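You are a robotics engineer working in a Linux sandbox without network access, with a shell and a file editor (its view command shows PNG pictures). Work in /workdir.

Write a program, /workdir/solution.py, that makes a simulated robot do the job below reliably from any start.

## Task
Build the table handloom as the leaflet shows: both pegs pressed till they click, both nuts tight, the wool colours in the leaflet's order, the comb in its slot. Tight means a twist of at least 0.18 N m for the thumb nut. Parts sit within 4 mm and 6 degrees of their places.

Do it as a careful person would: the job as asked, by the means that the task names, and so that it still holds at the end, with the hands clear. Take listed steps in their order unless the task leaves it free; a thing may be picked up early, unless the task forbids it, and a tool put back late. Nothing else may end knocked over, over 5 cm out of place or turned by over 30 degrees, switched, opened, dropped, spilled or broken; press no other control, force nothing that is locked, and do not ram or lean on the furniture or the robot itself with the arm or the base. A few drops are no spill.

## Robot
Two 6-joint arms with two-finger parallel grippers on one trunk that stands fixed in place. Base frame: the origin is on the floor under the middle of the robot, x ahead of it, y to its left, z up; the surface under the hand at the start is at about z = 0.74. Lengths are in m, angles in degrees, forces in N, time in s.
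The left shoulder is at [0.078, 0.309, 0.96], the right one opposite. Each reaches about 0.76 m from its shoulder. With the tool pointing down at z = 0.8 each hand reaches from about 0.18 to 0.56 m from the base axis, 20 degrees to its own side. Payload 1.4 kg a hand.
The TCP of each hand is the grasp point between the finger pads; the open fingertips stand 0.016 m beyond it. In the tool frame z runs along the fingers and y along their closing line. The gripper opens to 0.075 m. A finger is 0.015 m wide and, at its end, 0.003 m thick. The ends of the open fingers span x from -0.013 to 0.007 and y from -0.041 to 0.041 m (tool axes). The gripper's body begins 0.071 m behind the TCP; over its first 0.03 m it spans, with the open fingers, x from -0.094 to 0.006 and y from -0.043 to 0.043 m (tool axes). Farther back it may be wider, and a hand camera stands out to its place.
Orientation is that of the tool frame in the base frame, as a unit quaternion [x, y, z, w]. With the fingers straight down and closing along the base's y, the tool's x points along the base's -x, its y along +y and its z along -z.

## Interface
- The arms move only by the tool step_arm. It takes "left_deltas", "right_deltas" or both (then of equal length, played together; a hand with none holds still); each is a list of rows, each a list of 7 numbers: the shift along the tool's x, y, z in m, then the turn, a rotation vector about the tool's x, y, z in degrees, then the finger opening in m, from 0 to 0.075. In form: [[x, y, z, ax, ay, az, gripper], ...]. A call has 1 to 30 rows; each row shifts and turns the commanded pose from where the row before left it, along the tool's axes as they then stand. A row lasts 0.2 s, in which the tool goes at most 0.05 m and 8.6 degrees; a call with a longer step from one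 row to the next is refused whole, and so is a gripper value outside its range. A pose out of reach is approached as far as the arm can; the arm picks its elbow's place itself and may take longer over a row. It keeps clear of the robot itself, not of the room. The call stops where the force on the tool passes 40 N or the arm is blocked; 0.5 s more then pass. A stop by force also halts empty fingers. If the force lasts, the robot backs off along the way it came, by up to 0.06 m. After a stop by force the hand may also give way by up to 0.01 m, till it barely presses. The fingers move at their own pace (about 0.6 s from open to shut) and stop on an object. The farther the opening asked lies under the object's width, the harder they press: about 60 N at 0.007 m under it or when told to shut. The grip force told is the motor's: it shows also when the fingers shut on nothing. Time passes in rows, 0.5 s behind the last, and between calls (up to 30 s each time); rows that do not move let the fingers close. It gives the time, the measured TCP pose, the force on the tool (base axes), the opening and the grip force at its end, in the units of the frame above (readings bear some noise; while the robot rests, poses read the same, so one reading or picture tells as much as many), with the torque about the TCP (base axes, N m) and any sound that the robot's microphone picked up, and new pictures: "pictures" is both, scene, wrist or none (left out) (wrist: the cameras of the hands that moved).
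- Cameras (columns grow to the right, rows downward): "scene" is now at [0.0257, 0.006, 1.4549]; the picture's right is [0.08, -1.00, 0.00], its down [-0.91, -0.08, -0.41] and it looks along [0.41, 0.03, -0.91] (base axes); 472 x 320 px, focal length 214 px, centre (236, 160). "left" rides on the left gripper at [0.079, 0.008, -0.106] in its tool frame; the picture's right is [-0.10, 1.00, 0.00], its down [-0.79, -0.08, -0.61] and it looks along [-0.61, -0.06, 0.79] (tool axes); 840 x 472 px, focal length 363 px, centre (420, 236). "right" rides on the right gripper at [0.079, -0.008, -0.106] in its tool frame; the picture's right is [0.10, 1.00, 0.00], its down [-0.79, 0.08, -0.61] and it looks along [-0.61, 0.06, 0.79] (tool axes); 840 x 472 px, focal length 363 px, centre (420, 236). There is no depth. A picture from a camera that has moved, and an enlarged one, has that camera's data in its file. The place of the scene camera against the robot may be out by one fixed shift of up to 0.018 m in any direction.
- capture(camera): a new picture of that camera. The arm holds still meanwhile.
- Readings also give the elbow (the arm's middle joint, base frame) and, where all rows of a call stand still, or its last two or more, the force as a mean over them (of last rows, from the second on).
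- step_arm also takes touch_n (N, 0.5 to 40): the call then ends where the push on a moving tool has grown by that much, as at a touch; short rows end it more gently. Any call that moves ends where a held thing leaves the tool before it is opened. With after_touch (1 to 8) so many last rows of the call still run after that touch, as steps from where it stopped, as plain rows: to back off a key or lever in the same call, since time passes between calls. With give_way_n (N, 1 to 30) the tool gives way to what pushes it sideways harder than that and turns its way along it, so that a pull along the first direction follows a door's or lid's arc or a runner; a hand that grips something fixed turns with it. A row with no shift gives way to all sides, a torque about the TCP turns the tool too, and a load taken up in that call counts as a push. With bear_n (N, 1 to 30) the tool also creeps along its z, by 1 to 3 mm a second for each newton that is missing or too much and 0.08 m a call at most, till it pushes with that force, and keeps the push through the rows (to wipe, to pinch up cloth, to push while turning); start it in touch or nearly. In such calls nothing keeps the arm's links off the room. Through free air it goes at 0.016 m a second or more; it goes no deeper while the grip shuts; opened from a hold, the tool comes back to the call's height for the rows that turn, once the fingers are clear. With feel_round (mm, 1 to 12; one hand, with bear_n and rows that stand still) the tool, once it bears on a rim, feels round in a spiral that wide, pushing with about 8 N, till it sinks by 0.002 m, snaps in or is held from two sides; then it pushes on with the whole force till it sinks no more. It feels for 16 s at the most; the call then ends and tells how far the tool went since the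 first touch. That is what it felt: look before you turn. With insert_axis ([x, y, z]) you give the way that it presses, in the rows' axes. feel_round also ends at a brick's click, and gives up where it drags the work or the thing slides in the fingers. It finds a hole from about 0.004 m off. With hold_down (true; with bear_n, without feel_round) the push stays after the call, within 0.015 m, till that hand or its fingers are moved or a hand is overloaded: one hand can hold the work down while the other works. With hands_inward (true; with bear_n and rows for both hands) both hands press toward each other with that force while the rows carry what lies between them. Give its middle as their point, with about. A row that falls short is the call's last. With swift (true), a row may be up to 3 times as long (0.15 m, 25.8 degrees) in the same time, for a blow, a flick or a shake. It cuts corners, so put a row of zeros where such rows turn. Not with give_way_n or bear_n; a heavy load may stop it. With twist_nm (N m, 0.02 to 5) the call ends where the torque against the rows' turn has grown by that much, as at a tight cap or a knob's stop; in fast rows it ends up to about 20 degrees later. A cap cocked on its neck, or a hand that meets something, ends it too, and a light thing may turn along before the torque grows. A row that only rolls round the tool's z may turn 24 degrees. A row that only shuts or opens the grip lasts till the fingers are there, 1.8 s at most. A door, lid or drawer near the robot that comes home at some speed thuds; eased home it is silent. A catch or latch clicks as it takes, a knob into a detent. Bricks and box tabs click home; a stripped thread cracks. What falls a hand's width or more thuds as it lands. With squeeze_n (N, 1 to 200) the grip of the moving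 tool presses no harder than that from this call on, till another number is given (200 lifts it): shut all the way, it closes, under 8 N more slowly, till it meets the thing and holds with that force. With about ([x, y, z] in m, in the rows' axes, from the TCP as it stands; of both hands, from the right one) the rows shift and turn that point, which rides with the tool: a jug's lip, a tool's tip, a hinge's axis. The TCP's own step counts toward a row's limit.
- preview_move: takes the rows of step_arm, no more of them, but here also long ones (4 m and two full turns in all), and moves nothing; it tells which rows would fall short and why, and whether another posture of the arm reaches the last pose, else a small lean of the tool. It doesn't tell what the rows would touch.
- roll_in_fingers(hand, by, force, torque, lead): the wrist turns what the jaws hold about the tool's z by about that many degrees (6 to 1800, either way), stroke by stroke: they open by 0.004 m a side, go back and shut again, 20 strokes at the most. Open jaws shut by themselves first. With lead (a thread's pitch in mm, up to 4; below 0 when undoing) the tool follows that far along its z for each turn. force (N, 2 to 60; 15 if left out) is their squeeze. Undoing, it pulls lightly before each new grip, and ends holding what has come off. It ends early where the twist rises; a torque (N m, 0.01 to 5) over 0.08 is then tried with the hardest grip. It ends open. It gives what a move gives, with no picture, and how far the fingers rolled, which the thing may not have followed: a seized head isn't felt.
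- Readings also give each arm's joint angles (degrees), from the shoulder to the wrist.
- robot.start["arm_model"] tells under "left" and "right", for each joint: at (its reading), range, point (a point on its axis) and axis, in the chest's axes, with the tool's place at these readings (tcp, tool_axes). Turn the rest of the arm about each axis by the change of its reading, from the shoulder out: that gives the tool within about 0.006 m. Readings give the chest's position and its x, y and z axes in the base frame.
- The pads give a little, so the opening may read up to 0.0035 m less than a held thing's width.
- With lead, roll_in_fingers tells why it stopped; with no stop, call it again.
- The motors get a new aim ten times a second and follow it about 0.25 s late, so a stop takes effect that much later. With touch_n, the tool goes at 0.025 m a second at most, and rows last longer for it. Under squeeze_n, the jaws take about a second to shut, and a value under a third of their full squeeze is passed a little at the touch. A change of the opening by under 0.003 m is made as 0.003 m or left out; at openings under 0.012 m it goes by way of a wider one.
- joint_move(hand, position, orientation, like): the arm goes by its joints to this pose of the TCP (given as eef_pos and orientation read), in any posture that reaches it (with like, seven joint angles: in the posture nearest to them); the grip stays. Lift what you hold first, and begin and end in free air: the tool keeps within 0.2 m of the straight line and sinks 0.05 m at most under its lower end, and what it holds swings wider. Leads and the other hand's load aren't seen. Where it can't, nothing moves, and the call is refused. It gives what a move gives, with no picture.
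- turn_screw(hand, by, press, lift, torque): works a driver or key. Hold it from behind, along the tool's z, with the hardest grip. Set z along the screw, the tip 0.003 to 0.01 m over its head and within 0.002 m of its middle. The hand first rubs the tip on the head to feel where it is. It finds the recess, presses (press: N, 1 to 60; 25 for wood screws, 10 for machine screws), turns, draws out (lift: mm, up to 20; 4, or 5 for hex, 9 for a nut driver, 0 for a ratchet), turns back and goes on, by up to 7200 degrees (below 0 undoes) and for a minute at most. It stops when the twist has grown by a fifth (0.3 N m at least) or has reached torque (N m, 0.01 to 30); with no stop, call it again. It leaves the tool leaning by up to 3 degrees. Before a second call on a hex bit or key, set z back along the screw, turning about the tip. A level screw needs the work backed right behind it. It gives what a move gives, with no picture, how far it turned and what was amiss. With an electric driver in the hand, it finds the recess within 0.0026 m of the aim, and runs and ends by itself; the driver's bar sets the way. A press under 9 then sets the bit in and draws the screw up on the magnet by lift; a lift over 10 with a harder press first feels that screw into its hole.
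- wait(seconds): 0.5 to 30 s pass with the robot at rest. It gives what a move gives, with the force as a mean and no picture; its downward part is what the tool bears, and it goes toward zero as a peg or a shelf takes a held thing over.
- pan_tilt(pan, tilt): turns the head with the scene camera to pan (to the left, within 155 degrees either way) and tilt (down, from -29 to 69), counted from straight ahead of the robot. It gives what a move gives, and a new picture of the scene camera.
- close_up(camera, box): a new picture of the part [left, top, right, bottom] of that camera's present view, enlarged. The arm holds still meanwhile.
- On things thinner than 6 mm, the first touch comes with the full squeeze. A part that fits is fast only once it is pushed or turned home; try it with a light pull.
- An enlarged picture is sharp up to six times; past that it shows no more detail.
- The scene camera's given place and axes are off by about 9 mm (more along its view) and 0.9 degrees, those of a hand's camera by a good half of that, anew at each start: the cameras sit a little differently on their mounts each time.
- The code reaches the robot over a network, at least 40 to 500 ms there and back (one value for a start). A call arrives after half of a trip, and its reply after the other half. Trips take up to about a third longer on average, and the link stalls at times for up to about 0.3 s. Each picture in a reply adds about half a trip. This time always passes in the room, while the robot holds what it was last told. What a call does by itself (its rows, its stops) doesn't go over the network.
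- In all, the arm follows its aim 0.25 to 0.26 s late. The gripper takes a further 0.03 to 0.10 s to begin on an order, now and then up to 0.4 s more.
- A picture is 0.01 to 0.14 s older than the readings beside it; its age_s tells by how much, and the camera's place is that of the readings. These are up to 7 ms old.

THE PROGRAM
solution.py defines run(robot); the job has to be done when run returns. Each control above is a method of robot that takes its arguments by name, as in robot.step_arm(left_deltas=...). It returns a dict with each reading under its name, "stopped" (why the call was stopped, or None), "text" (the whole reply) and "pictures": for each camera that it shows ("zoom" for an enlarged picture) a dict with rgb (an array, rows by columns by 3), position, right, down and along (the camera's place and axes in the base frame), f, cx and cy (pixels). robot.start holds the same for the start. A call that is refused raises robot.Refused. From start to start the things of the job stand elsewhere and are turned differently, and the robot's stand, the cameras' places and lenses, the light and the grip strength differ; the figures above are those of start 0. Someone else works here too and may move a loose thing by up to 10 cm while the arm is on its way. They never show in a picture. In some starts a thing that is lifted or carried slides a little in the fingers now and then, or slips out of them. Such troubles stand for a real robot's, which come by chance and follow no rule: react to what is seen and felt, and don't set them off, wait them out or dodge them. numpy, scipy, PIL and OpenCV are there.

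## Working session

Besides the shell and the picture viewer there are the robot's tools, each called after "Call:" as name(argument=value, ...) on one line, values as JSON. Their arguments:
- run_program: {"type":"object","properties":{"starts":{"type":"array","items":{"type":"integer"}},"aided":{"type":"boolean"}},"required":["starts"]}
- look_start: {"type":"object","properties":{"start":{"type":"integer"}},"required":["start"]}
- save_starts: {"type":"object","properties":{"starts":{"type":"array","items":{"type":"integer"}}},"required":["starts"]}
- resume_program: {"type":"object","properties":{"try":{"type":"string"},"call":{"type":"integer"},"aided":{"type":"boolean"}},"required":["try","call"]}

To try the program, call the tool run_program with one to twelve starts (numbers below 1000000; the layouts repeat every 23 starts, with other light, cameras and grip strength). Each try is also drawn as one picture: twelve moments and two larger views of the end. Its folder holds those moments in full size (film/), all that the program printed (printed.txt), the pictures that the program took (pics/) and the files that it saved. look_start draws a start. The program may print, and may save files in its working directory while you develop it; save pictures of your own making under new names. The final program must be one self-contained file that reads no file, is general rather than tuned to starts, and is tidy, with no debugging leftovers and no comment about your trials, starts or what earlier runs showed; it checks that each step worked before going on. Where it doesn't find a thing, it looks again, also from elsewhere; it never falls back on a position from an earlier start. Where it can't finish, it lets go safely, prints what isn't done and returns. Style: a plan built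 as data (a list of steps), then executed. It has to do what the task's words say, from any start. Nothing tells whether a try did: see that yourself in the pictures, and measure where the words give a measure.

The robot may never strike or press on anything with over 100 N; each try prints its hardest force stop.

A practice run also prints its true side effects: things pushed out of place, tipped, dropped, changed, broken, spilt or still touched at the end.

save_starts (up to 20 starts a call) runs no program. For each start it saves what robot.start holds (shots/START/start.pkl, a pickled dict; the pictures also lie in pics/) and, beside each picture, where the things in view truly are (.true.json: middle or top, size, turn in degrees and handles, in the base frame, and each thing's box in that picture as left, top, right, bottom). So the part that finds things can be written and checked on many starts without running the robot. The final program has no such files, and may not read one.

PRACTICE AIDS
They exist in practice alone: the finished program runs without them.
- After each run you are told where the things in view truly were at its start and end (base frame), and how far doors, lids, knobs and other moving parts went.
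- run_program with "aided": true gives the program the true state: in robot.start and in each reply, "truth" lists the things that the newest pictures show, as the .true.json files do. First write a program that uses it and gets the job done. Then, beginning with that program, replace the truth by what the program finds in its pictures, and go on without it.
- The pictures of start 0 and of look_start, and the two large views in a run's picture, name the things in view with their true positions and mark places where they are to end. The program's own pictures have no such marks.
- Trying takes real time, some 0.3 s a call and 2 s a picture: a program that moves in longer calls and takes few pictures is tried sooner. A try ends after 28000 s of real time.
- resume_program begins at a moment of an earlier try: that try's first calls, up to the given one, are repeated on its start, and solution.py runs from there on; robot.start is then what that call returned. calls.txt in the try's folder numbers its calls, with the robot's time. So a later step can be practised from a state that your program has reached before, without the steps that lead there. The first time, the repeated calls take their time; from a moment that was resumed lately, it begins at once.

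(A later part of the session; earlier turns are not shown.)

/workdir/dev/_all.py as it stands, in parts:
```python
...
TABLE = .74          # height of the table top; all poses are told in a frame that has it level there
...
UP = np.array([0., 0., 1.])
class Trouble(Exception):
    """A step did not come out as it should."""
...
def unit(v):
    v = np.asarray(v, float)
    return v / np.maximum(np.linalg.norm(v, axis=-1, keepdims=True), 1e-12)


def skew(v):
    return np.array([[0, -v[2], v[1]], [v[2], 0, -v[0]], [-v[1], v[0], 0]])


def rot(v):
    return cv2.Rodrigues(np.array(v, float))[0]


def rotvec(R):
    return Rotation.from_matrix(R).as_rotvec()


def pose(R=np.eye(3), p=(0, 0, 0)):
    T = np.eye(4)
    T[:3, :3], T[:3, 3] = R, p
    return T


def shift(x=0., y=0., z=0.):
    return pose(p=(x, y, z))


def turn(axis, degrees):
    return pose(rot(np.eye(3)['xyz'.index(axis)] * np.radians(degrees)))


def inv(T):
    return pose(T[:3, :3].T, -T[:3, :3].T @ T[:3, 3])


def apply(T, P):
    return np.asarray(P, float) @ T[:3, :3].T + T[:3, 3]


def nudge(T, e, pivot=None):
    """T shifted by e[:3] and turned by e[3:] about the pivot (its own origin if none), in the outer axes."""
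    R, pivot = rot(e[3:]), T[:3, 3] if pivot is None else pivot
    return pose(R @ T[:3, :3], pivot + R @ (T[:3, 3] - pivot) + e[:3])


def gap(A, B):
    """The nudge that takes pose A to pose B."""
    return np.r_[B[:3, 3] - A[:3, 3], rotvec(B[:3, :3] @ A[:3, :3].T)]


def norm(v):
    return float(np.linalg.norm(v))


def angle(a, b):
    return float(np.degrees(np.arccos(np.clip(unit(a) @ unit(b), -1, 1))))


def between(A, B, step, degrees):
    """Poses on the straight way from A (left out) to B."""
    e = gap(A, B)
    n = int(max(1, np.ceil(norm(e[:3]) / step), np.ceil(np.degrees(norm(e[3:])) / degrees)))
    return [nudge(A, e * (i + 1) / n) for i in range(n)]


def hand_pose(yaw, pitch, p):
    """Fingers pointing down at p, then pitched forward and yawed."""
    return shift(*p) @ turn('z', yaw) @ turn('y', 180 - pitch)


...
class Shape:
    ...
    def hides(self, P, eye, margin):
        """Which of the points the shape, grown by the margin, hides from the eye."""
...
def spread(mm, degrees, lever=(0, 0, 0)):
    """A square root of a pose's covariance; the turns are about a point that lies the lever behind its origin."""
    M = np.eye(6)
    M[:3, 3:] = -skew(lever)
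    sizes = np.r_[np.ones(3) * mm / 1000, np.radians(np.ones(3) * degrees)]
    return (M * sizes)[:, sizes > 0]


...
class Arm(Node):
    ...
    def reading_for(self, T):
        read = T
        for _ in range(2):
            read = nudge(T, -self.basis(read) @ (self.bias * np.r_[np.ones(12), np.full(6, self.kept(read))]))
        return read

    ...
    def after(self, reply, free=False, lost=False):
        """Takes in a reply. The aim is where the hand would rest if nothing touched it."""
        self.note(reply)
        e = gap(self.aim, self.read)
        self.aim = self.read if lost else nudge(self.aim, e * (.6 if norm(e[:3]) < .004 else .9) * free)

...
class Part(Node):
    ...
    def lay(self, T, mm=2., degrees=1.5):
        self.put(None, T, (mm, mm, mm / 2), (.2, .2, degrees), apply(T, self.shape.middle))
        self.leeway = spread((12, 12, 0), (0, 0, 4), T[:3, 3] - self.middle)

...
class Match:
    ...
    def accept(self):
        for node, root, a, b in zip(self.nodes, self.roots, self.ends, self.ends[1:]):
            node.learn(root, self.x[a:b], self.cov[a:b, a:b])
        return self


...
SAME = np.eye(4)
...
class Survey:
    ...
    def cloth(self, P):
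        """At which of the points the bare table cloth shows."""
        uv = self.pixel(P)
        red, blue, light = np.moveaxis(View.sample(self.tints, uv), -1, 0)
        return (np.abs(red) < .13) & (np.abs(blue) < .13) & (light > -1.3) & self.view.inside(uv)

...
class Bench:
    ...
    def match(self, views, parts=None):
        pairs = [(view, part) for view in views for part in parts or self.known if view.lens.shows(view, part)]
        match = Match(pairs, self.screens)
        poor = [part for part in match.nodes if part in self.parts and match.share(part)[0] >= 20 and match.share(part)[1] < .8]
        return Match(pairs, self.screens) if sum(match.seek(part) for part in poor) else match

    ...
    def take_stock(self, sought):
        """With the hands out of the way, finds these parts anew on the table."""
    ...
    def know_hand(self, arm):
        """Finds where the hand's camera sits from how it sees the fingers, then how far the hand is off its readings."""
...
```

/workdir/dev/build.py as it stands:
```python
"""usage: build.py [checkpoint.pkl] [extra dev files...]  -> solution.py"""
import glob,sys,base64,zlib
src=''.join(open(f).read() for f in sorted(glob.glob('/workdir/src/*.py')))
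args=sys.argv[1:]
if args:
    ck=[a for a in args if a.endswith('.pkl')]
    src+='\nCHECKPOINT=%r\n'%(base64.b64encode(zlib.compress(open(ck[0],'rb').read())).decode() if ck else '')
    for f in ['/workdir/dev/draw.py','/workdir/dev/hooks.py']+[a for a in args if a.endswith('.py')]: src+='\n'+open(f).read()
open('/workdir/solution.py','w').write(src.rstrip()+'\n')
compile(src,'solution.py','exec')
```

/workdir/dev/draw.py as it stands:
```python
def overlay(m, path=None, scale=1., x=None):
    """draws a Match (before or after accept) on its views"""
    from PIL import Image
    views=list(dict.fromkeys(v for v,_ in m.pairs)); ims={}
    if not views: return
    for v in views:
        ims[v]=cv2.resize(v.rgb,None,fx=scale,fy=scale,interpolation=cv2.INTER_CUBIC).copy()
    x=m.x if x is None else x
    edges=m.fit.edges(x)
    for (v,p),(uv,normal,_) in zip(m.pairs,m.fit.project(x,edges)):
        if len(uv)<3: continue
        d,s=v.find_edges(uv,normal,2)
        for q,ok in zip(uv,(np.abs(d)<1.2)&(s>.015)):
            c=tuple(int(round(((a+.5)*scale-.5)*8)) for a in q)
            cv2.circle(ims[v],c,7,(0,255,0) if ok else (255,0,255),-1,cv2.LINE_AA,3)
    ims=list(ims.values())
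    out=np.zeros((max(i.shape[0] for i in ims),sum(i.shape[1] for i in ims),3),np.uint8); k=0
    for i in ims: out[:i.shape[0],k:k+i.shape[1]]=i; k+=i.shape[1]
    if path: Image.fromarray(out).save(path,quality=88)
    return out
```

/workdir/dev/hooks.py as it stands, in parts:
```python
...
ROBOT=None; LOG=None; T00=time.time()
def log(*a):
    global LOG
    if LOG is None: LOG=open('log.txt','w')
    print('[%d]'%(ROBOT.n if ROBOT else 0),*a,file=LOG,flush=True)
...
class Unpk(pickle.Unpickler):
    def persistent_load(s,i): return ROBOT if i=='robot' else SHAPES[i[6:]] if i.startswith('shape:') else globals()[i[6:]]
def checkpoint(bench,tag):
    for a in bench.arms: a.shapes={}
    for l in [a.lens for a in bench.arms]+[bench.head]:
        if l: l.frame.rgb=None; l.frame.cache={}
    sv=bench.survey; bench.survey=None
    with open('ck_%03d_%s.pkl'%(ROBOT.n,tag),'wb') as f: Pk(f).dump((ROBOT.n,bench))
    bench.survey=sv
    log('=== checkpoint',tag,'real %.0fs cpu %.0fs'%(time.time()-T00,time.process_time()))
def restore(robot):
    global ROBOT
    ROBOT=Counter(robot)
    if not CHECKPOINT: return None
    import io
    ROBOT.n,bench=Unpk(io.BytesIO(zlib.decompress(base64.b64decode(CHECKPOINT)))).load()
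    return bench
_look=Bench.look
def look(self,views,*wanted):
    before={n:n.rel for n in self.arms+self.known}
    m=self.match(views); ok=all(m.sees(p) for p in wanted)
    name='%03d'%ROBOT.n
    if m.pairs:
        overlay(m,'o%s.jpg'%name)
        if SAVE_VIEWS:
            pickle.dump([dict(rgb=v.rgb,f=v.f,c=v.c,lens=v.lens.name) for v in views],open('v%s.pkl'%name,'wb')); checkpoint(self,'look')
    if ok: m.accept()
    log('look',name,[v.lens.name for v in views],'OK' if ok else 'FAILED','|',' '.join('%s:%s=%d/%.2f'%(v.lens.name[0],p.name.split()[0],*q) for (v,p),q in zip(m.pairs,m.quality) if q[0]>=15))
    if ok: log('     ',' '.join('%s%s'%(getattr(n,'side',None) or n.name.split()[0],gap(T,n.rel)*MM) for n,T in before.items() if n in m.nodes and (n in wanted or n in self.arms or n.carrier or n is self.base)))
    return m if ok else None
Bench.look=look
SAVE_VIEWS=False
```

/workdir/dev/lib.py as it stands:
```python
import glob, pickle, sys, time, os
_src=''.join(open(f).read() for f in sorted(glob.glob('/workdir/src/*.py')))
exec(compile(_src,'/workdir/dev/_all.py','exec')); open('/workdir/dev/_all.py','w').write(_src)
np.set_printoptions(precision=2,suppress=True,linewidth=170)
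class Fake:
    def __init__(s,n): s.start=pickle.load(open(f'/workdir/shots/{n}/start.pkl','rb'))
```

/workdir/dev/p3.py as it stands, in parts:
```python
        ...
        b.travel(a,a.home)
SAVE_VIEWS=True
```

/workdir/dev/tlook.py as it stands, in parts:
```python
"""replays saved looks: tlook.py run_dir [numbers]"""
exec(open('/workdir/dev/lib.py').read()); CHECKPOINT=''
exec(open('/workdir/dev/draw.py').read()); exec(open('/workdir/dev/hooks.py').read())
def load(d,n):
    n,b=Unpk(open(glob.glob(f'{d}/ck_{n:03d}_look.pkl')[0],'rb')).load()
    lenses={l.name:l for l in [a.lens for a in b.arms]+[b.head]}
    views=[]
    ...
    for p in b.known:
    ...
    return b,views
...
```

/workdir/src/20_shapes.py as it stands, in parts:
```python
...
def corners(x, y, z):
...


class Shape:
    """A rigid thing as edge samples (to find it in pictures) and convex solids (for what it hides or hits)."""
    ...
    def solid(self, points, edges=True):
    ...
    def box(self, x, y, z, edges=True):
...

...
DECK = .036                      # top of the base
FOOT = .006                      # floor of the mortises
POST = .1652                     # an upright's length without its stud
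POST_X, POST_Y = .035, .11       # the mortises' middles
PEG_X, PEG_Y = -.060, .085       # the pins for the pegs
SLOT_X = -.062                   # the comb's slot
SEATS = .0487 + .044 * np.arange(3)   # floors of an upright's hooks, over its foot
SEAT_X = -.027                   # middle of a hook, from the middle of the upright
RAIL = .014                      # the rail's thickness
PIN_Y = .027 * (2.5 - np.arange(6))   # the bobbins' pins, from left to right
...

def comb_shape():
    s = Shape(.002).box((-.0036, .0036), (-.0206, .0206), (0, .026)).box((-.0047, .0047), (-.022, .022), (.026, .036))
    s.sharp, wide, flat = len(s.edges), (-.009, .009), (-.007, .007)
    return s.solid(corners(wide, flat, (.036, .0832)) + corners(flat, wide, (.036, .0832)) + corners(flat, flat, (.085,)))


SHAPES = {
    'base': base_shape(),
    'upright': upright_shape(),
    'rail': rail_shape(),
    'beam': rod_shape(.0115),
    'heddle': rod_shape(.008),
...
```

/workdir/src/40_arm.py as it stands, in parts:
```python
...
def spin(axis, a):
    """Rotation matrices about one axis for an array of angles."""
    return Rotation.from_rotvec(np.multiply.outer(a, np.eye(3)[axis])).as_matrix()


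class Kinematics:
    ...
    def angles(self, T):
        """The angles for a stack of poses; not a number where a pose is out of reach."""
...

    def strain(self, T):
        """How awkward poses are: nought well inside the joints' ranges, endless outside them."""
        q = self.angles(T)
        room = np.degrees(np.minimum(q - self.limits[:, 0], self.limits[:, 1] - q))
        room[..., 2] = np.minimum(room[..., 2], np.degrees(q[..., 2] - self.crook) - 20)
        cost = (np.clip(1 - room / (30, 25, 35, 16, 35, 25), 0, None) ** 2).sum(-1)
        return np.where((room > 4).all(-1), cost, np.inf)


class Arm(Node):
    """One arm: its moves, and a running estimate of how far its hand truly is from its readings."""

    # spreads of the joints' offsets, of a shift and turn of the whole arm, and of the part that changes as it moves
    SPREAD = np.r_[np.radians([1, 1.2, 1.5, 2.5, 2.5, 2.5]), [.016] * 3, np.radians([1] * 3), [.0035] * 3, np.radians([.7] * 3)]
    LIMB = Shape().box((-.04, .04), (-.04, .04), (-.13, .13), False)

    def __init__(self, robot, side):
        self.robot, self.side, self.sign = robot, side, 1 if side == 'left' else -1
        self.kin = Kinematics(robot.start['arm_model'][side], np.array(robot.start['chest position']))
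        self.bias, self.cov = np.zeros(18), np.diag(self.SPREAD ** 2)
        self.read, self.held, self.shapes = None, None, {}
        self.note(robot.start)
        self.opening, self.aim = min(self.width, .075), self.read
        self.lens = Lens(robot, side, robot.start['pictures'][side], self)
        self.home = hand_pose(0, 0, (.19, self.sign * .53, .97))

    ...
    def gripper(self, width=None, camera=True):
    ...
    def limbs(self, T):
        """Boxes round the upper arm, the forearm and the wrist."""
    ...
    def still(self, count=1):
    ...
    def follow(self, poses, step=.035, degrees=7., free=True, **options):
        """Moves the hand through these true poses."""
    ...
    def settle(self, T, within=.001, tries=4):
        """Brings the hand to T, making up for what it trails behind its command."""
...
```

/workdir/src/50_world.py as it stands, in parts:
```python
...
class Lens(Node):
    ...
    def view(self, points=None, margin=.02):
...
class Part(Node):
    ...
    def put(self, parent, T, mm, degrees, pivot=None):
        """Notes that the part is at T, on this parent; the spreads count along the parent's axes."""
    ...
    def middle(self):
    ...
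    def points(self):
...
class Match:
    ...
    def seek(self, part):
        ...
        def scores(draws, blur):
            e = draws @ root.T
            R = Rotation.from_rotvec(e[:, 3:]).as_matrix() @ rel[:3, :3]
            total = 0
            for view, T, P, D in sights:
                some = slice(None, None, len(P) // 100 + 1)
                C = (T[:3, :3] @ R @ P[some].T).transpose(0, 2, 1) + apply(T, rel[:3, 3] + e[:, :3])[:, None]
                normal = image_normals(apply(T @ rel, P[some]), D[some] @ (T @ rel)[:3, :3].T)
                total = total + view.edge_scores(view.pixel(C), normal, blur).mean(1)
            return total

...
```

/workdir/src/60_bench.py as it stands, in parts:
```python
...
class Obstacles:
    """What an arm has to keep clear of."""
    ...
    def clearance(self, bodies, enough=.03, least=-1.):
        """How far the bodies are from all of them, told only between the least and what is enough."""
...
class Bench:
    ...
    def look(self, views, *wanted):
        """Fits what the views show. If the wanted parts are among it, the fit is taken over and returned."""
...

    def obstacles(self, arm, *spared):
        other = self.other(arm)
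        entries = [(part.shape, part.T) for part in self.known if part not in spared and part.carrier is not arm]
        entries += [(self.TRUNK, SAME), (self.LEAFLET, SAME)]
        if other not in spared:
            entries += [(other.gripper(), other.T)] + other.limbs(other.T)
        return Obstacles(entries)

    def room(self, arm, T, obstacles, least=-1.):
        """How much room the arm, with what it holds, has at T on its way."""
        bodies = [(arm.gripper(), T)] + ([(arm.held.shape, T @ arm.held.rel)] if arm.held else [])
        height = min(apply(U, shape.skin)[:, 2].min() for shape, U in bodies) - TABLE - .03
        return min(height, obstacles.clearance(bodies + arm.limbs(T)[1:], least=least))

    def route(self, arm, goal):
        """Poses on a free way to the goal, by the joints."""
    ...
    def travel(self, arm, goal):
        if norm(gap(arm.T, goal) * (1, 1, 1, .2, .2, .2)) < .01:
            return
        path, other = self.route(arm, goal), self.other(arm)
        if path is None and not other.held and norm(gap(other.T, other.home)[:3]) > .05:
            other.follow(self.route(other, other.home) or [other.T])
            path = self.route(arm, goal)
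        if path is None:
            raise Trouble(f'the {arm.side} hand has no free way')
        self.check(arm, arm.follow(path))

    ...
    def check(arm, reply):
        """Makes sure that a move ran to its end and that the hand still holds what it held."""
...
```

View /workdir/v/a.png

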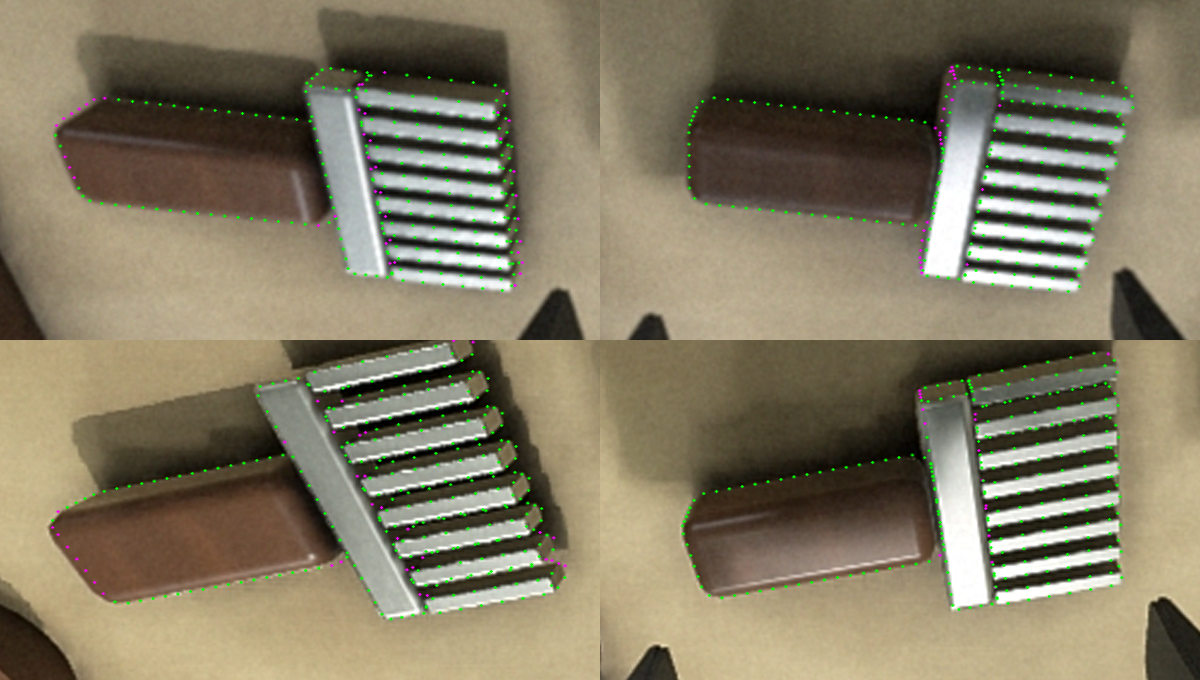

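```bash
cd /workdir; python - <<'E'
p='src/20_shapes.py'; s=open(p).read()
a=s.index('def comb_shape'); b=s.index('SHAPES = {')
s=s[:a]+'''def comb_shape():
    s, thick = Shape(.005), (-.0048, .0048)
    for y in np.linspace(-.0205, .0205, 8):
        s.box(thick, (y - .0015, y + .0015), (0, .026))
    s.step = .002
    s.box(thick, (-.0218, .0218), (.026, .0355))
    s.sharp, x, y, z = len(s.edges), (-.006, .006), (-.007, .007), (.0375, .0834)
    return s.solid(corners((-.008, .008), y, z) + corners(x, (-.009, .009), z) + corners(x, y, (.0355, .0854)))


'''+s[b:]
open(p,'w').write(s)
p='src/50_world.py'; s=open(p).read()
s=s.replace("            total = 0\n","            total = -.006 * (draws ** 2).sum(1)\n")
open(p,'w').write(s)
p='src/40_arm.py'; s=open(p).read()
a=s.index('    def strain(self, T):\n        """How awkward poses are'); b=s.index('class Arm(Node)')
s=s[:a]+'''    def strain(self, T):
        """How awkward poses are: nought well inside the joints' ranges, endless outside them."""
        q = self.angles(T)
        room = np.degrees(np.minimum(q - self.limits[:, 0], self.limits[:, 1] - q))
        room[..., 2] = np.minimum(room[..., 2], np.degrees(q[..., 2] - self.crook) - 20)
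        cost = (np.clip(1 - room / (30, 25, 35, 16, 35, 25), 0, None) ** 2).sum(-1)
        return np.where((room > 4).all(-1), cost, np.inf)


'''+s[b:]
s=s.replace('''    return Rotation.from_rotvec(np.multiply.outer(a, np.eye(3)[axis])).as_matrix()
''','''    K, a = skew(np.eye(3)[axis]), np.asarray(a)[..., None, None]
    return np.eye(3) + np.sin(a) * K + (1 - np.cos(a)) * (K @ K)
''')
s=s.replace("        self.read, self.held, self.shapes = None, None, {}\n","        self.read, self.held, self.grasped, self.shapes = None, None, 0., {}\n")
open(p,'w').write(s)
E
cat > src/65_grips.py <<'E'
# ---------------------------------------------------------------- grips

X, Y = np.eye(3)[:2]
ROUND = [rot(UP * a) @ X for a in np.radians(np.arange(0, 180, 15))]
FLATS = [rot(Y * a) @ X for a in np.radians(np.arange(0, 180, 45))]
BACK = .045   # how far a hand stands back from a grip before it goes in and after it lets go

# Where a part may be pinched: the point, the closing lines, the width there, and how much that grip is disliked.
PINCHES = {
    'upright': [((-.0135, 0, z + .003), [X], .057, .1 * abs(k - 1)) for k, z in enumerate(SEATS)] + [((0, 0, .018), [X], .03, .3)]
               + [((0, 0, z), [Y], .016, abs(z - .11) * 3) for z in (.07, .11, .13, .15)],
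    'rail': [((0, y, .007), [X], .0234, abs(y) * 6) for y in (-.054, -.027, 0, .027, .054)]
            + [((0, y, .007), [UP], RAIL, .8) for y in (-.085, .085)],
    'beam': [((0, y, 0), FLATS, .023, abs(y) * 10) for y in (-.045, 0, .045)],
    'heddle': [((0, y, 0), FLATS, .016, abs(y) * 10) for y in (-.045, 0, .045)],
    'comb': [((0, 0, z), [axis], width, abs(z - .06) * 10) for z in (.06, .074) for axis, width in ((X, .016), (Y, .018))],
    'nut': [((0, 0, .012), ROUND, .0292, 0)],
    'peg': [((0, 0, .016), ROUND, .022, 0), ((0, 0, .042), ROUND, .022, .6)],
    'bobbin': [((0, 0, z), ROUND, .022, 0) for z in (.004, .032)],
}
# The turns that leave a part as it is.
HALF = [SAME, turn('z', 180)]
SPUN = [turn('z', a) for a in range(0, 360, 15)]
ROLLED = [T @ turn('y', a) for T in HALF for a in range(0, 360, 45)]
ALIKE = {'upright': [SAME], 'rail': HALF, 'comb': HALF, 'beam': ROLLED, 'heddle': ROLLED, 'nut': SPUN, 'peg': SPUN,
         'bobbin': SPUN + [shift(z=.036) @ turn('x', 180) @ T for T in SPUN]}


class Grips:
    """Ways to hold a part: the tool's poses in its frame, each with the pinched point, the width and a cost."""

    def __init__(self, G, points, widths, costs):
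        self.G, self.points, self.widths, self.costs = (np.array(a, float) for a in (G, points, widths, costs))

    @classmethod
    def at(cls, pinches):
        rows = []
        for point, axes, width, cost in pinches:
            for y in [*axes, *-np.array(axes)]:
                for a in np.radians(np.arange(0, 360, 10)):
                    z = rot(y * a) @ unit(np.cross(y, UP if abs(y[2]) < .9 else X))
                    rows += [(pose(np.c_[np.cross(y, z), y, z], point - z * depth), point, width, cost + extra)
                             for depth, extra in ((.002, 0), (.008, .15))]
        return cls(*zip(*rows))

    def __getitem__(self, chosen):
        return Grips(*(a[np.atleast_1d(chosen)] for a in (self.G, self.points, self.widths, self.costs)))

    def __len__(self):
        return len(self.G)

    def off_floor(self, part):
        """Those that suit the part as it lies, raised so that the fingertips clear what it lies on."""
        T = part.T @ self.G
        tips = T[:, 2, 3] + T[:, 2, 2] * .0155 - np.abs(T[:, 2, 0]) * .008 - np.abs(T[:, 2, 1]) * (self.widths / 2 + .012)
        rise = np.maximum(part.points[:, 2].min() + .0025 - tips, 0)
        T[:, 2, 3] += rise
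        return Grips(inv(part.T) @ T, self.points, self.widths, self.costs + 40 * rise)[np.flatnonzero(rise < .0065)]


class Station:
    """Where a hand takes or leaves a part: the poses the part may have there, and its way in or out as shifts."""

    def __init__(self, bench, part, poses, way, play, upright=0.):
        self.bench, self.part, self.poses, self.way = bench, part, np.array(poses), [shift(*w) for w in way]
        self.play, self.upright, self.rooms = play, upright, {}
        self.obstacles = Obstacles(bench.fixtures(part))

    def costs(self, arm, grips):
        """How awkward each grip is for the arm, at each pose."""
        T = self.poses @ grips.G[:, None]
        cost = np.where(T[..., 2, 2] < .3, self.upright * (1 + T[..., 2, 2]), np.inf)
        for stage in [lambda U: U, lambda U: U @ shift(z=-BACK)] + [lambda U, W=W: W @ U for W in self.way]:
            good = np.isfinite(cost)
            cost[good] += arm.strain(stage(T[good])) / 2
        good, skin = np.isfinite(cost), arm.gripper(.075).skin
        skin = skin[skin[:, 2] < -.05]
        skin = np.c_[skin, np.ones(len(skin))][ConvexHull(skin).vertices]
        cost[good] += np.where((T[good][:, 2] @ skin.T).min(1) < TABLE + .022, np.inf, 0)
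        return cost

    def crowding(self, arm, grip, k):
        """How hemmed in the hand is with that grip, at the k-th pose: endless if it would touch something."""
        G, width = grip.G[0], grip.widths[0]
        T = self.poses[k] @ G
        key = arm, (T.round(4) + 0).tobytes(), width
        if key not in self.rooms:
            hand = arm.gripper(min(width + self.play, .075))
            room = .012 if clearance(arm.gripper(width + .006), G, self.part.shape, SAME) > 0 else 0
            for U in [T, T @ shift(z=-BACK / 2), T @ shift(z=-BACK)] + [W @ T for W in self.way]:
                if room > .001:
                    room = self.obstacles.clearance([(hand, U)] + arm.limbs(U)[1:], room, .001)
            self.rooms[key] = (1 - room / .012) ** 2 if room > .001 else np.inf
        return self.rooms[key]

    def ranked(self, arm, grips, costs=None, limit=np.inf):
        """The grips that work here, about the best first: cost, grip and the number of the pose."""
        costs = self.costs(arm, grips) + grips.costs[:, None] if costs is None else costs
        for flat in np.argsort(costs, None)[:min((costs < limit).sum(), 1500)]:
            i, k = np.unravel_index(flat, costs.shape)
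            crowding = self.crowding(arm, grips[i], k)
            if crowding < np.inf:
                yield costs[i, k], crowding, grips[i], k

    def best(self, arm, grips, before=None, limit=np.inf):
        """The best of the grips here, and at the station before if there is one: cost, grip and the number of the pose."""
        costs, best = None, (limit, None, None)
        if before:
            first = before.costs(arm, grips)[:, 0] + grips.costs
            good = np.flatnonzero(np.isfinite(first))
            grips = grips[good]
            costs = self.costs(arm, grips) + first[good, None]
        for cost, crowding, grip, k in self.ranked(arm, grips, costs, limit):
            if cost >= best[0]:
                break
            cost += crowding + (before.crowding(arm, grip, 0) if before else 0)
            if cost < best[0]:
                best = cost, grip, k
        return best
E
python - <<'E'
p='/workdir/src/60_bench.py'; s=open(p).read()
a=s.index('    def obstacles('); b=s.index('    def room(')
s=s[:a]+'''    def fixtures(self, *spared):
        """Shapes and poses of all that stands still."""
        return [(part.shape, part.T) for part in self.known if part not in spared and not part.carrier] + [
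            (self.TRUNK, SAME), (self.LEAFLET, SAME)]

    @staticmethod
    def bodies(arm, T, width=None):
        """Shapes and poses of the hand at T, what it holds and its arm."""
        return [(arm.gripper(width), T)] + ([(arm.held.shape, T @ arm.held.rel)] if arm.held else []) + arm.limbs(T)[1:]

    def obstacles(self, arm):
        other = self.other(arm)
        return Obstacles(self.fixtures() + self.bodies(other, other.T) + other.limbs(other.T)[:1])

'''+s[b:]
s=s.replace('''        bodies = [(arm.gripper(), T)] + ([(arm.held.shape, T @ arm.held.rel)] if arm.held else [])
        height = min(apply(U, shape.skin)[:, 2].min() for shape, U in bodies) - TABLE - .03
        return min(height, obstacles.clearance(bodies + arm.limbs(T)[1:], least=least))
''','''        bodies = self.bodies(arm, T)
        height = min(apply(U, shape.skin)[:, 2].min() for shape, U in bodies) - TABLE - .02
        return min(height, obstacles.clearance(bodies, least=least))
''')
s=s.replace('''        path, other = self.route(arm, goal), self.other(arm)
        if path is None and not other.held and norm(gap(other.T, other.home)[:3]) > .05:
            other.follow(self.route(other, other.home) or [other.T])
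            path = self.route(arm, goal)
''','''        other = self.other(arm)
        idle = not (other.held or other.grasped) and norm(gap(other.T, other.home)[:3]) > .05
        crowded = idle and Obstacles(self.bodies(other, other.T)).clearance(self.bodies(arm, goal)) < .03
        path = None if crowded else self.route(arm, goal)
        if path is None and idle:
            other.follow(self.route(other, other.home) or [other.T])
            path = self.route(arm, goal)
''')
open(p,'w').write(s)
E
cat > src/70_hands.py <<'E'
# ---------------------------------------------------------------- handling

class Missing(Trouble):
    """A part is not where it was last seen."""

    def __init__(self, part):
        super().__init__(f'the {part.name} is not where it was')
        self.part = part


class Hands(Bench):
    """Takes parts up, passes them from hand to hand and lets them go."""

    PLAY = .02   # how much wider than a part the fingers open to go round it

    def __init__(self, robot, kit):
        super().__init__(robot, kit)
        self.grips = {kind: Grips.at(pinches) for kind, pinches in PINCHES.items()}

    def reach(self, arm, part, grip):
        """Brings the open fingers round the part, looking on the way."""
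        G, other = grip.G[0], self.other(arm)
        arm.opening = min(grip.widths[0] + self.PLAY, .075)
        self.travel(arm, part.T @ G @ shift(z=-BACK))
        planned = part.T
        for back in (BACK, BACK / 2):
            arm.settle(part.T @ G @ shift(z=-back), .002, 2)
            if not self.look([a.lens.view() for a in ([arm, other] if part.carrier else [arm])], part):
                raise Missing(part)
            if norm(gap(planned, part.T)[:3]) > .015:
                raise Trouble(f'the {part.name} has been moved')
        arm.settle(part.T @ G @ shift(z=-BACK / 2), .0015, 2)
        goal = part.T @ G
        self.check(arm, arm.follow([goal], .008, 3., free=False))
        if norm(gap(arm.T, goal)[:3]) > .006:
            raise Trouble(f'the fingers do not go round the {part.name}')
        arm.settle(goal, .0015, 2)

    def pinch(self, arm, part, grip, force=60):
        """Shuts the fingers, and makes sure that they have met the part."""
        arm.grip(0., squeeze_n=force)
        if abs(arm.width - grip.widths[0] + .001) > .004:
            raise Trouble(f'the fingers have not got the {part.name}')
        arm.grasped = arm.width

    def take(self, arm, part, grip):
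        """Grips the part, which then rides with the hand, centred and squared by the fingers."""
        self.reach(arm, part, grip)
        self.pinch(arm, part, grip)
        rel = inv(arm.T) @ part.T
        point, across = apply(rel, grip.points[0]), rel[:3, :3] @ grip.G[0, :3, 1]
        rel = nudge(rel, np.r_[-point * Y, np.cross(across, Y)], point)
        part.put(arm, arm.T @ rel, (1.5, .4, 1.5), (.8, 2, .8), point * (1, 0, 1))
        part.leeway = spread((5, 0, 5), (0, 10, 0), rel[:3, 3] - point * (1, 0, 1))
        arm.held, part.grip = part, grip

    def pick(self, arm, part, grip):
        self.take(arm, part, grip)
        self.check(arm, arm.follow([shift(z=BACK) @ arm.T], .012))
        if not self.look([arm.lens.view()], part):
            raise Trouble(f'the {part.name} does not sit in the fingers as it should')

    def let_go(self, arm, play=PLAY):
        """Opens the fingers and draws the hand back along them."""
        arm.held, width, arm.grasped = None, arm.grasped or arm.width, 0.
        arm.grip(min(width + .002 + play, .075))
        self.check(arm, arm.follow([arm.T @ shift(z=-BACK)], .015))

    @staticmethod
    def present_grip(part):
        return Grips([inv(part.rel)], part.grip.points, part.grip.widths, [0])

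    def meeting(self, giver, grip, part, offers):
        """The best of the offered grips for the other hand to take the part over by: cost, grip and the part's pose."""
        taker, rng, best = self.other(giver), np.random.default_rng(0), (np.inf, None, None)
        first = Obstacles([(giver.gripper(min(grip.widths[0] + play, .075)), grip.G[0] @ shift(z=-back))
                           for play, back in ((0, 0), (self.PLAY, 0), (self.PLAY, BACK))])
        hands = np.tile(SAME, (5000, 1, 1))
        hands[:, :3, :3] = Rotation.random(len(hands), rng).as_matrix()
        hands[:, :3, 3] = rng.uniform((.28, -.16, .88), (.5, .16, 1.12), (len(hands), 3))
        strain = giver.strain(hands) + giver.strain(hands @ shift(z=-BACK))
        poses, strain = hands[strain < 1] @ inv(grip.G[0]), strain[strain < 1]
        fixtures = Obstacles(self.fixtures(part))
        for cost, offer in offers:
            G, width = offer.G[0], min(offer.widths[0] + self.PLAY, .075)
            if cost >= best[0]:
                break
            if first.clearance([(taker.gripper(width), G @ shift(z=-back)) for back in (0, BACK)], .01, .006) < .006:
                continue
            total = cost + (strain + taker.strain(poses @ G) + taker.strain(poses @ G @ shift(z=-BACK))) / 2
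            for i in np.argsort(total)[:25]:
                if total[i] >= best[0]:
                    break
                a, b = poses[i] @ grip.G[0], poses[i] @ G
                one, two = [(giver.gripper(.075), a)] + giver.limbs(a)[1:], [(taker.gripper(width), b)] + taker.limbs(b)[1:]
                low = min(apply(T, shape.skin)[:, 2].min() for shape, T in one + two)
                if low > TABLE + .06 and min(fixtures.clearance(one + two + [(part.shape, poses[i])], least=.025),
                                             Obstacles(one[1:]).clearance(two), Obstacles(two[1:]).clearance(one)) > .025:
                    best = total[i], offer, poses[i]
        return best

    def offers(self, arm, part, station):
        """Grips with which this arm could bring the part to the station, the best first."""
        found = itertools.islice(station.ranked(arm, self.grips[part.kind]), 150)
        return sorted(((cost + crowding, grip) for cost, crowding, grip, _ in found), key=lambda f: f[0])

    def hand_over(self, part, station):
        giver = part.carrier
        taker = self.other(giver)
        _, grip, T = self.meeting(giver, self.present_grip(part), part, self.offers(taker, part, station))
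        if grip is None:
            raise Trouble(f'the {part.name} cannot be passed to the other hand')
        self.travel(giver, T @ inv(part.rel))
        self.take(taker, part, grip)
        self.let_go(giver)
        if not self.look([arm.lens.view() for arm in self.arms], part):
            raise Trouble(f'the {part.name} does not sit in the fingers as it should')

    def first_grip(self, part, station):
        """The arm and grip to pick the part up with, so that it gets to the station in that hand or through the other."""
        source = Station(self, part, [part.T], [UP * BACK], self.PLAY)
        grips, best = self.grips[part.kind].off_floor(part), (np.inf, None, None)
        for arm in self.arms:
            cost, grip, _ = station.best(arm, grips, source, best[0])
            if grip:
                best = cost, arm, grip
        for arm in self.arms * int(best[0] > 2.5):
            offers = self.offers(self.other(arm), part, station)
            for cost, crowding, grip, _ in itertools.islice(source.ranked(arm, grips), 25):
                if offers and 1.5 + cost + crowding + offers[0][0] < best[0]:
                    cost += 1.5 + crowding + self.meeting(arm, grip, part, offers)[0]
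                    if cost < best[0]:
                        best = cost, arm, grip
        if not best[1]:
            raise Trouble(f'the {part.name} cannot be reached')
        return best[1:]

    def fetch(self, part, station):
        """Gets the part into a hand that can bring it to the station, and tells in which of the poses there."""
        if not part.carrier:
            arm, grip = self.first_grip(part, station)
            self.pick(arm, part, grip)
        for _ in range(3):
            cost, _, k = station.best(part.carrier, self.present_grip(part))
            if cost < 4:
                return k
            self.hand_over(part, station)
        raise Trouble(f'no hand can bring the {part.name} to its place')
E
cat > dev/t.py <<'E'
__name__='x'
exec(open('/workdir/dev/tlook.py').read())
def bench(d):
    n,b=Unpk(open(glob.glob(f'{d}/ck_*_hands.pkl')[0],'rb')).load()
    b.__class__=Hands; b.grips={kind: Grips.at(p) for kind,p in PINCHES.items()}
    for a in b.arms: a.grasped=0.
    return b
def desc(T):
    z=T[:3,2]; return 'p=%s tilt %.0f az %.0f camz %.2f'%(T[:3,3]*1000,angle(z,-UP),np.degrees(np.arctan2(z[1],z[0])),T[2,0])
b=bench(sys.argv[1]); base=b.base; base.rel=shift(float(sys.argv[2]),0,TABLE)
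g=lambda k,c=None:sorted([p for p in b.parts if p.kind==k and not p.fitted and c in(None,p.colour)],key=lambda p:p.middle[0])[0]
z=FOOT+POST
for k,c,at,way,up in [('upright',0,(POST_X,POST_Y,FOOT),[(0,0,.045)],0),('upright',0,(POST_X,-POST_Y,FOOT),[(0,0,.045)],0),
   ('peg',0,(PEG_X,PEG_Y,DECK),[(0,0,.03)],10),('peg',0,(PEG_X,-PEG_Y,DECK),[(0,0,.03)],10)]+[
   (k,0,(POST_X+SEAT_X,0,FOOT+s+.005),[(0,0,.02),(-.04,0,.02)],0) for k,s in zip(('beam','heddle','beam'),SEATS)]+[
   ('rail',0,(POST_X,0,z),[(0,0,.04)],0),('nut',0,(POST_X,POST_Y,z+RAIL),[(0,0,.025)],5),('nut',0,(POST_X,-POST_Y,z+RAIL),[(0,0,.025)],5)]+[
   ('bobbin',c,(POST_X,PIN_Y['red blue cream green yellow black'.split().index(c)],z+RAIL+.014),[(0,0,.025)],1) for c in 'blue yellow black cream red green'.split()]+[('comb',0,(SLOT_X,0,.016),[(0,0,.035)],1)]:
    p=g(k,c or None); t=time.time(); T=base.T@shift(*at)
    st=Station(b,p,[T@A for A in ALIKE[k]],way,.01,up)
    try:
        arm,grip=b.first_grip(p,st); cost,_,j=st.best(arm,grip)
        print(p.name,arm.side,'%.1fs'%(time.time()-t),'pick',desc(p.T@grip.G[0]),grip.points[0]*1000,grip.widths*1000,'cost %.2f'%cost)
        if cost>4:
            cost,g2,M=b.meeting(arm,grip,p,b.offers(b.other(arm),p,st)); print('    meet %.2f'%cost,desc(M@grip.G[0]),'|',desc(M@g2.G[0]),g2.points[0]*1000); arm,grip=b.other(arm),g2; cost,_,j=st.best(arm,grip)
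        print('      put',desc(st.poses[j]@grip.G[0]),'%.2f'%cost)
    except Trouble as e: print(p.name,e)
    p.put(base,T@shift(z=-.014*(k=='bobbin')),1,1); p.fitted=True
E
python dev/t.py runs/012_start4 .41
```

```text
upright left 0.9s pick p=[496.8 388.1 764.2] tilt 0 az 60 camz -0.00 [-13.5   0.   51.7] [57.] cost inf
    meet 0.01 p=[ 401.3   34.9 1060.1] tilt 72 az -77 camz -0.58 | p=[ 370.9    7.7 1082.4] tilt 89 az 80 camz -0.65 [-13.5   0.   95.7]
      put p=[431.5 108.3 842.7] tilt 60 az 90 camz -0.87 0.00
upright left 0.7s pick p=[556.7 465.7 765.8] tilt 20 az -12 camz -0.34 [-13.5   0.   95.7] [57.] cost inf
    meet 0.06 p=[ 469.9   75.2 1045.8] tilt 76 az -54 camz -0.75 | p=[ 479.7   43.4 1071.8] tilt 85 az 53 camz -0.87 [  0.   0. 130.]
      put p=[ 443.7 -110.   877.5] tilt 40 az 0 camz -0.64 0.06
peg right 0.4s pick p=[ 364.  -326.6  770.2] tilt 0 az 161 camz -0.00 [ 0.  0. 16.] [22.] cost 0.28
      put p=[350.  85. 800.] tilt 0 az 149 camz -0.00 0.28
peg right 0.5s pick p=[ 366.6 -387.4  770.1] tilt 0 az -167 camz 0.00 [ 0.  0. 16.] [22.] cost 0.24
      put p=[350. -85. 800.] tilt 0 az 28 camz -0.00 0.24
beam right 0.1s pick p=[ 488.7 -172.7  766.1] tilt 30 az 2 camz -0.50 [0. 0. 0.] [23.] cost 0.83
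      put p=[412.1  -4.  805.6] tilt 52 az 39 camz -0.35 0.83
heddle right 0.1s pick p=[ 448.6 -220.7  765. ] tilt 10 az 2 camz -0.17 [ 0. 45.  0.] [16.] cost 0.73
      put p=[418.  -46.4 854.9] tilt 10 az 90 camz -0.17 0.73
beam right 0.0s pick p=[ 493.9 -267.   765.8] tilt 20 az 2 camz -0.34 [0. 0. 0.] [23.] cost 0.18
      put p=[418.   -2.7 895.9] tilt 20 az 90 camz -0.34 0.18
rail left 0.0s pick p=[478.2 292.6 765.7] tilt 40 az -13 camz -0.64 [0. 0. 7.] [23.4] cost 0.40
      put p=[445.    5.1 930.7] tilt 40 az -90 camz -0.64 0.40
nut left 0.6s pick p=[383.9 514.6 765.4] tilt 10 az 15 camz -0.17 [ 0.  0. 12.] [29.2] cost 0.86
      put p=[444.  111.  945.1] tilt 10 az -45 camz -0.17 0.86
nut left 0.2s pick p=[429.7 500.9 765.3] tilt 40 az 30 camz -0.64 [ 0.  0. 12.] [29.2] cost 1.88
      put p=[ 442.4 -105.5  944.7] tilt 40 az -60 camz -0.64 1.88
blue bobbin right 0.1s pick p=[ 443.9 -322.2  779.4] tilt 40 az -60 camz -0.64 [ 0.  0. 32.] [22.] cost 0.23
      put p=[444.4  39.4 972.7] tilt 40 az 60 camz -0.64 0.23
yellow bobbin right 0.1s pick p=[ 446.2 -384.4  779.3] tilt 30 az 15 camz -0.50 [ 0.  0. 32.] [22.] cost 0.13
      put p=[444.5 -41.4 972.9] tilt 30 az 60 camz -0.50 0.13
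black bobbin right 0.4s pick p=[ 522.9 -324.   785.5] tilt 30 az 75 camz -0.50 [ 0.  0. 32.] [22.] cost 0.35
      put p=[445.  -71.5 978.1] tilt 30 az 90 camz -0.50 0.35
cream bobbin right 0.3s pick p=[ 522.8 -378.3  783.9] tilt 40 az -30 camz -0.64 [ 0.  0. 32.] [22.] cost 0.42
      put p=[445.    8.4 977.3] tilt 40 az 90 camz -0.64 0.42
red bobbin right 0.1s pick p=[ 604.1 -316.3  779.3] tilt 40 az -15 camz -0.64 [ 0.  0. 32.] [22.] cost 0.30
      put p=[444.7  66.3 972.7] tilt 40 az 75 camz -0.64 0.30
green bobbin right 0.2s pick p=[ 602.7 -378.8  783.8] tilt 40 az 15 camz -0.64 [ 0.  0. 32.] [22.] cost 0.39
      put p=[445.  -18.6 977.3] tilt 40 az 90 camz -0.64 0.39
comb left 2.2s pick p=[371.9 398.7 766.2] tilt 30 az -104 camz 0.50 [ 0.  0. 60.] [18.] cost inf
    meet 1.03 p=[ 418.5   49.9 1094.2] tilt 87 az -18 camz -0.14 | p=[ 435.    28.1 1095.8] tilt 59 az 101 camz 0.86 [ 0.  0. 74.]
      put p=[348.   -5.1 836.1] tilt 40 az 90 camz -0.64 0.52
```

```bash
cd /workdir; cat > src/80_builder.py <<'E'
# ---------------------------------------------------------------- building

class Builder(Hands):
    """The steps of the job."""

    def parking(self):
        """A pose for the base on bare cloth, square to the robot and near enough for both hands to work from above."""
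        survey, base, step = self.survey, self.base, .003
        grid, back = survey.grid(step, TABLE), inv(self.base.T)
        under = base.shape.hides(apply(back, grid.reshape(-1, 3) + UP * .001), (back @ self.head.T)[:3, 3], .008)
        free = cv2.medianBlur((survey.cloth(grid) | under.reshape(grid.shape[:2])).astype(np.uint8), 5)
        nearest = min(part.middle[0] for part in self.known)
        for margin in (.025, .012, .004):
            size = (2 * (np.array([.078 + .012, .132 + margin]) / step).astype(int) + 1)
            spots = grid[(cv2.erode(free, np.ones(size, np.uint8), borderValue=0) > 0) & (grid[..., 0] > max(nearest, .375))]
            if len(spots) and spots[:, 0].min() < .47:
                return shift(*spots[np.argmin(spots[:, 0] + .4 * np.abs(spots[:, 1]))])
        raise Trouble('there is no room for the base within reach')

    def pin_grips(self, end):
        """Grips on the base's two pins that both hands can keep on its way to that pose."""
        grips = []
        for arm in self.arms:
            stations = [Station(self, self.base, [T], [], self.PLAY, .3) for T in (self.base.T, end)]
            pin = Grips.at([((PEG_X, arm.sign * PEG_Y, .047), ROUND, .0078, 0)])
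            pin = pin[np.flatnonzero(pin.G[:, 1, 2] * arm.sign < .2)]
            pin = pin[np.flatnonzero(apply(np.eye(4), pin.G[:, :3, 3] + pin.G[:, :3, 2] * .0155)[:, 2] - .008 * np.abs(pin.G[:, 2, 0]) > DECK + .002)]
            grips.append(stations[1].best(arm, pin, stations[0], 4.)[1])
        return grips

    def draw_base(self):
        """Slides the base to where both hands reach all of the loom, a hand on each of its pins."""
        base, goal = self.base, self.parking()
        for _ in range(5):
            way = gap(base.T, goal) * (1, 1, 0, 0, 0, 1)
            if norm(way[:2]) < .012 and abs(way[5]) < .07:
                return
            for share in (1, .6, .3):
                grips = self.pin_grips(nudge(base.T, way * share))
                if all(grips):
                    break
            else:
                raise Trouble('the base cannot be reached')
            for arm, grip in zip(self.arms, grips):
                self.reach(arm, base, grip)
                self.pinch(arm, base, grip, 30)
            start, hands = base.T, [inv(base.T) @ arm.T for arm in self.arms]
            path = between(start, nudge(start, way * share), .01, 2)
            reply = self.robot.step_arm(**{arm.side + '_deltas': arm.rows([arm.reading_for(T @ G) for T in path[:30]])
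                                           for arm, G in zip(self.arms, hands)})
            for arm in self.arms:
                arm.after(reply, lost=reply['stopped'])
            pins = [apply(arm.T @ inv(G), (PEG_X, arm.sign * PEG_Y, 0)) for arm, G in zip(self.arms, hands)]
            x, y, _ = pins[0] - pins[1]
            T = shift(*np.mean(pins, 0)[:2], start[2, 3]) @ turn('z', np.degrees(np.arctan2(-x, y))) @ shift(-PEG_X)
            base.lay(T, 3, 2)
            for arm in self.arms:
                self.let_go(arm)
            if not self.look([arm.lens.view() for arm in self.arms], base):
                raise Missing(base)
            base.lay(base.T, 1, .7)
        raise Trouble('the base does not come along')

    def watch(self, arm, focus, coming):
        """Sets the idle hand where its camera sees the focus from another side, clear of the other hand's poses to come."""
        worker = self.other(arm)
        poses = np.array([hand_pose(yaw, pitch, focus) @ shift(x, 0, -z) for yaw in range(-180, 180, 15)
                          for pitch in range(-20, 70, 10) for x, z in ((0, .08), (-.03, .11), (0, .14))])
        seen = apply(inv(arm.T), focus)
        staying = [arm.T] * int(.05 < seen[2] < .16 and -.02 < seen[0] < .06 and abs(seen[1]) < .06)
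        poses = np.array([*staying, *poses])
        eyes = (poses @ arm.lens.rel)[:, :3, 3]
        sights, own = unit(eyes - focus), unit(worker.lens.T[:3, 3] - focus)
        costs = arm.strain(poses) + (sights @ own) ** 2 + 3 * (sights[:, 2] - .45) ** 2 + 3 * np.linalg.norm(eyes - focus, axis=1)
        costs[:len(staying)] -= .4
        things = self.fixtures() + [body for T in coming for body in self.bodies(worker, T, min(worker.width + .02, .075))]
        obstacles, cloud = Obstacles(things), focus + np.array(corners((-.012, .012), (-.012, .012), (0, .015)))
        screens = self.fixtures() + [(worker.gripper(), coming[0])]
        best = np.inf, None
        for i in np.argsort(costs):
            if costs[i] >= best[0]:
                break
            hidden = np.zeros(len(cloud), bool)
            for shape, T in screens:
                back = inv(T)
                hidden |= shape.hides(apply(back, cloud), apply(back, eyes[i]), -.001)
            cost = costs[i] + 2 * hidden.mean()
            if cost < best[0] and self.room(arm, poses[i], obstacles, .02) >= .02:
                best = cost, poses[i]
        if best[1] is None:
            raise Trouble('the work cannot be watched')
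        if not arm.held and arm.width < .07:
            arm.opening = .075 if self.room(arm, best[1], obstacles) >= .03 else arm.opening
        self.travel(arm, best[1])

    def align(self, part, target, within=.0007, degrees=.7, tries=5):
        """Steers the held part to the pose that target() tells, by what both hands' cameras see."""
        arm = part.carrier
        for _ in range(tries):
            if not self.look([a.lens.view() for a in self.arms], part):
                raise Trouble(f'the {part.name} does not sit in the fingers as it should')
            e = gap(part.T, target())
            if norm(e[:2]) < within and abs(e[2]) < .002 and np.degrees(norm(e[3:])) < degrees:
                break
            self.check(arm, arm.follow([target() @ inv(part.rel)], .008, 2.))
        return e
E
cat > dev/p4.py <<'E'
KIT=[('base',),('heddle',)]+[('bobbin',c) for c in 'red blue green yellow black cream'.split()]+[(k,) for k in 'beam beam rail upright upright comb nut nut peg peg'.split()]
def run(robot):
    b=restore(robot)
    if b is None:
        b=Builder(ROBOT,KIT)
        b.take_stock(b.parts)
        log([p.name for p in b.parts if p.rel is None])
        for a in b.arms: b.know_hand(a)
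        log('parking',b.parking()[:3,3]*1000)
        b.draw_base()
        log('base',b.base.T[:3,3]*1000, np.degrees(rotvec(b.base.T[:3,:3])))
        checkpoint(b,'base')
E
python - <<'E'
p='/workdir/dev/hooks.py'; s=open(p).read()
s=s.replace("    sv=bench.survey; bench.survey=None\n","    sv,gr=bench.survey,bench.grips; bench.survey=bench.grips=None\n").replace("    bench.survey=sv\n","    bench.survey,bench.grips=sv,gr\n")
s=s.replace("load()\n    return bench","load()\n    bench.grips={kind: Grips.at(p) for kind,p in PINCHES.items()}\n    return bench")
s=s.replace("checkpoint(self,'look')","checkpoint(self,'look',0)").replace("def checkpoint(bench,tag):","def checkpoint(bench,tag,say=1):").replace("    log('=== checkpoint'","    if say: log('=== checkpoint'")
s=s.replace("pickle.dump([dict(rgb=v.rgb,","pickle.dump([dict(png=cv2.imencode('.png',v.rgb)[1],")
s=s.replace("""    m=self.match(views); ok""","""    name='%03d'%ROBOT.n
    if SAVE_VIEWS:
        pickle.dump([dict(png=cv2.imencode('.png',v.rgb)[1],f=v.f,c=v.c,lens=v.lens.name) for v in views],open('v%s.pkl'%name,'wb')); checkpoint(self,'look',0)
    m=self.match(views); ok""")
a=s.index("    name='%03d'%ROBOT.n\n    if m.pairs:"); b=s.index("    if ok: m.accept()")
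s=s[:a]+"    if m.pairs: overlay(m,'o%s.jpg'%name)\n"+s[b:]
s=s.replace("SAVE_VIEWS=False","SAVE_VIEWS=True")
s=s.replace("for (v,p),q in zip(m.pairs,m.quality) if q[0]>=15))","for (v,p),q in zip(m.pairs,m.quality) if q[0]>=15 and (p in wanted or p.carrier or p is self.base or q[1]<.7)))")
open(p,'w').write(s)
E
df -h /workdir | tail -1; python dev/build.py dev/p4.py
```

```text
/dev/vda        252G  2.2G   80G   3% /
```

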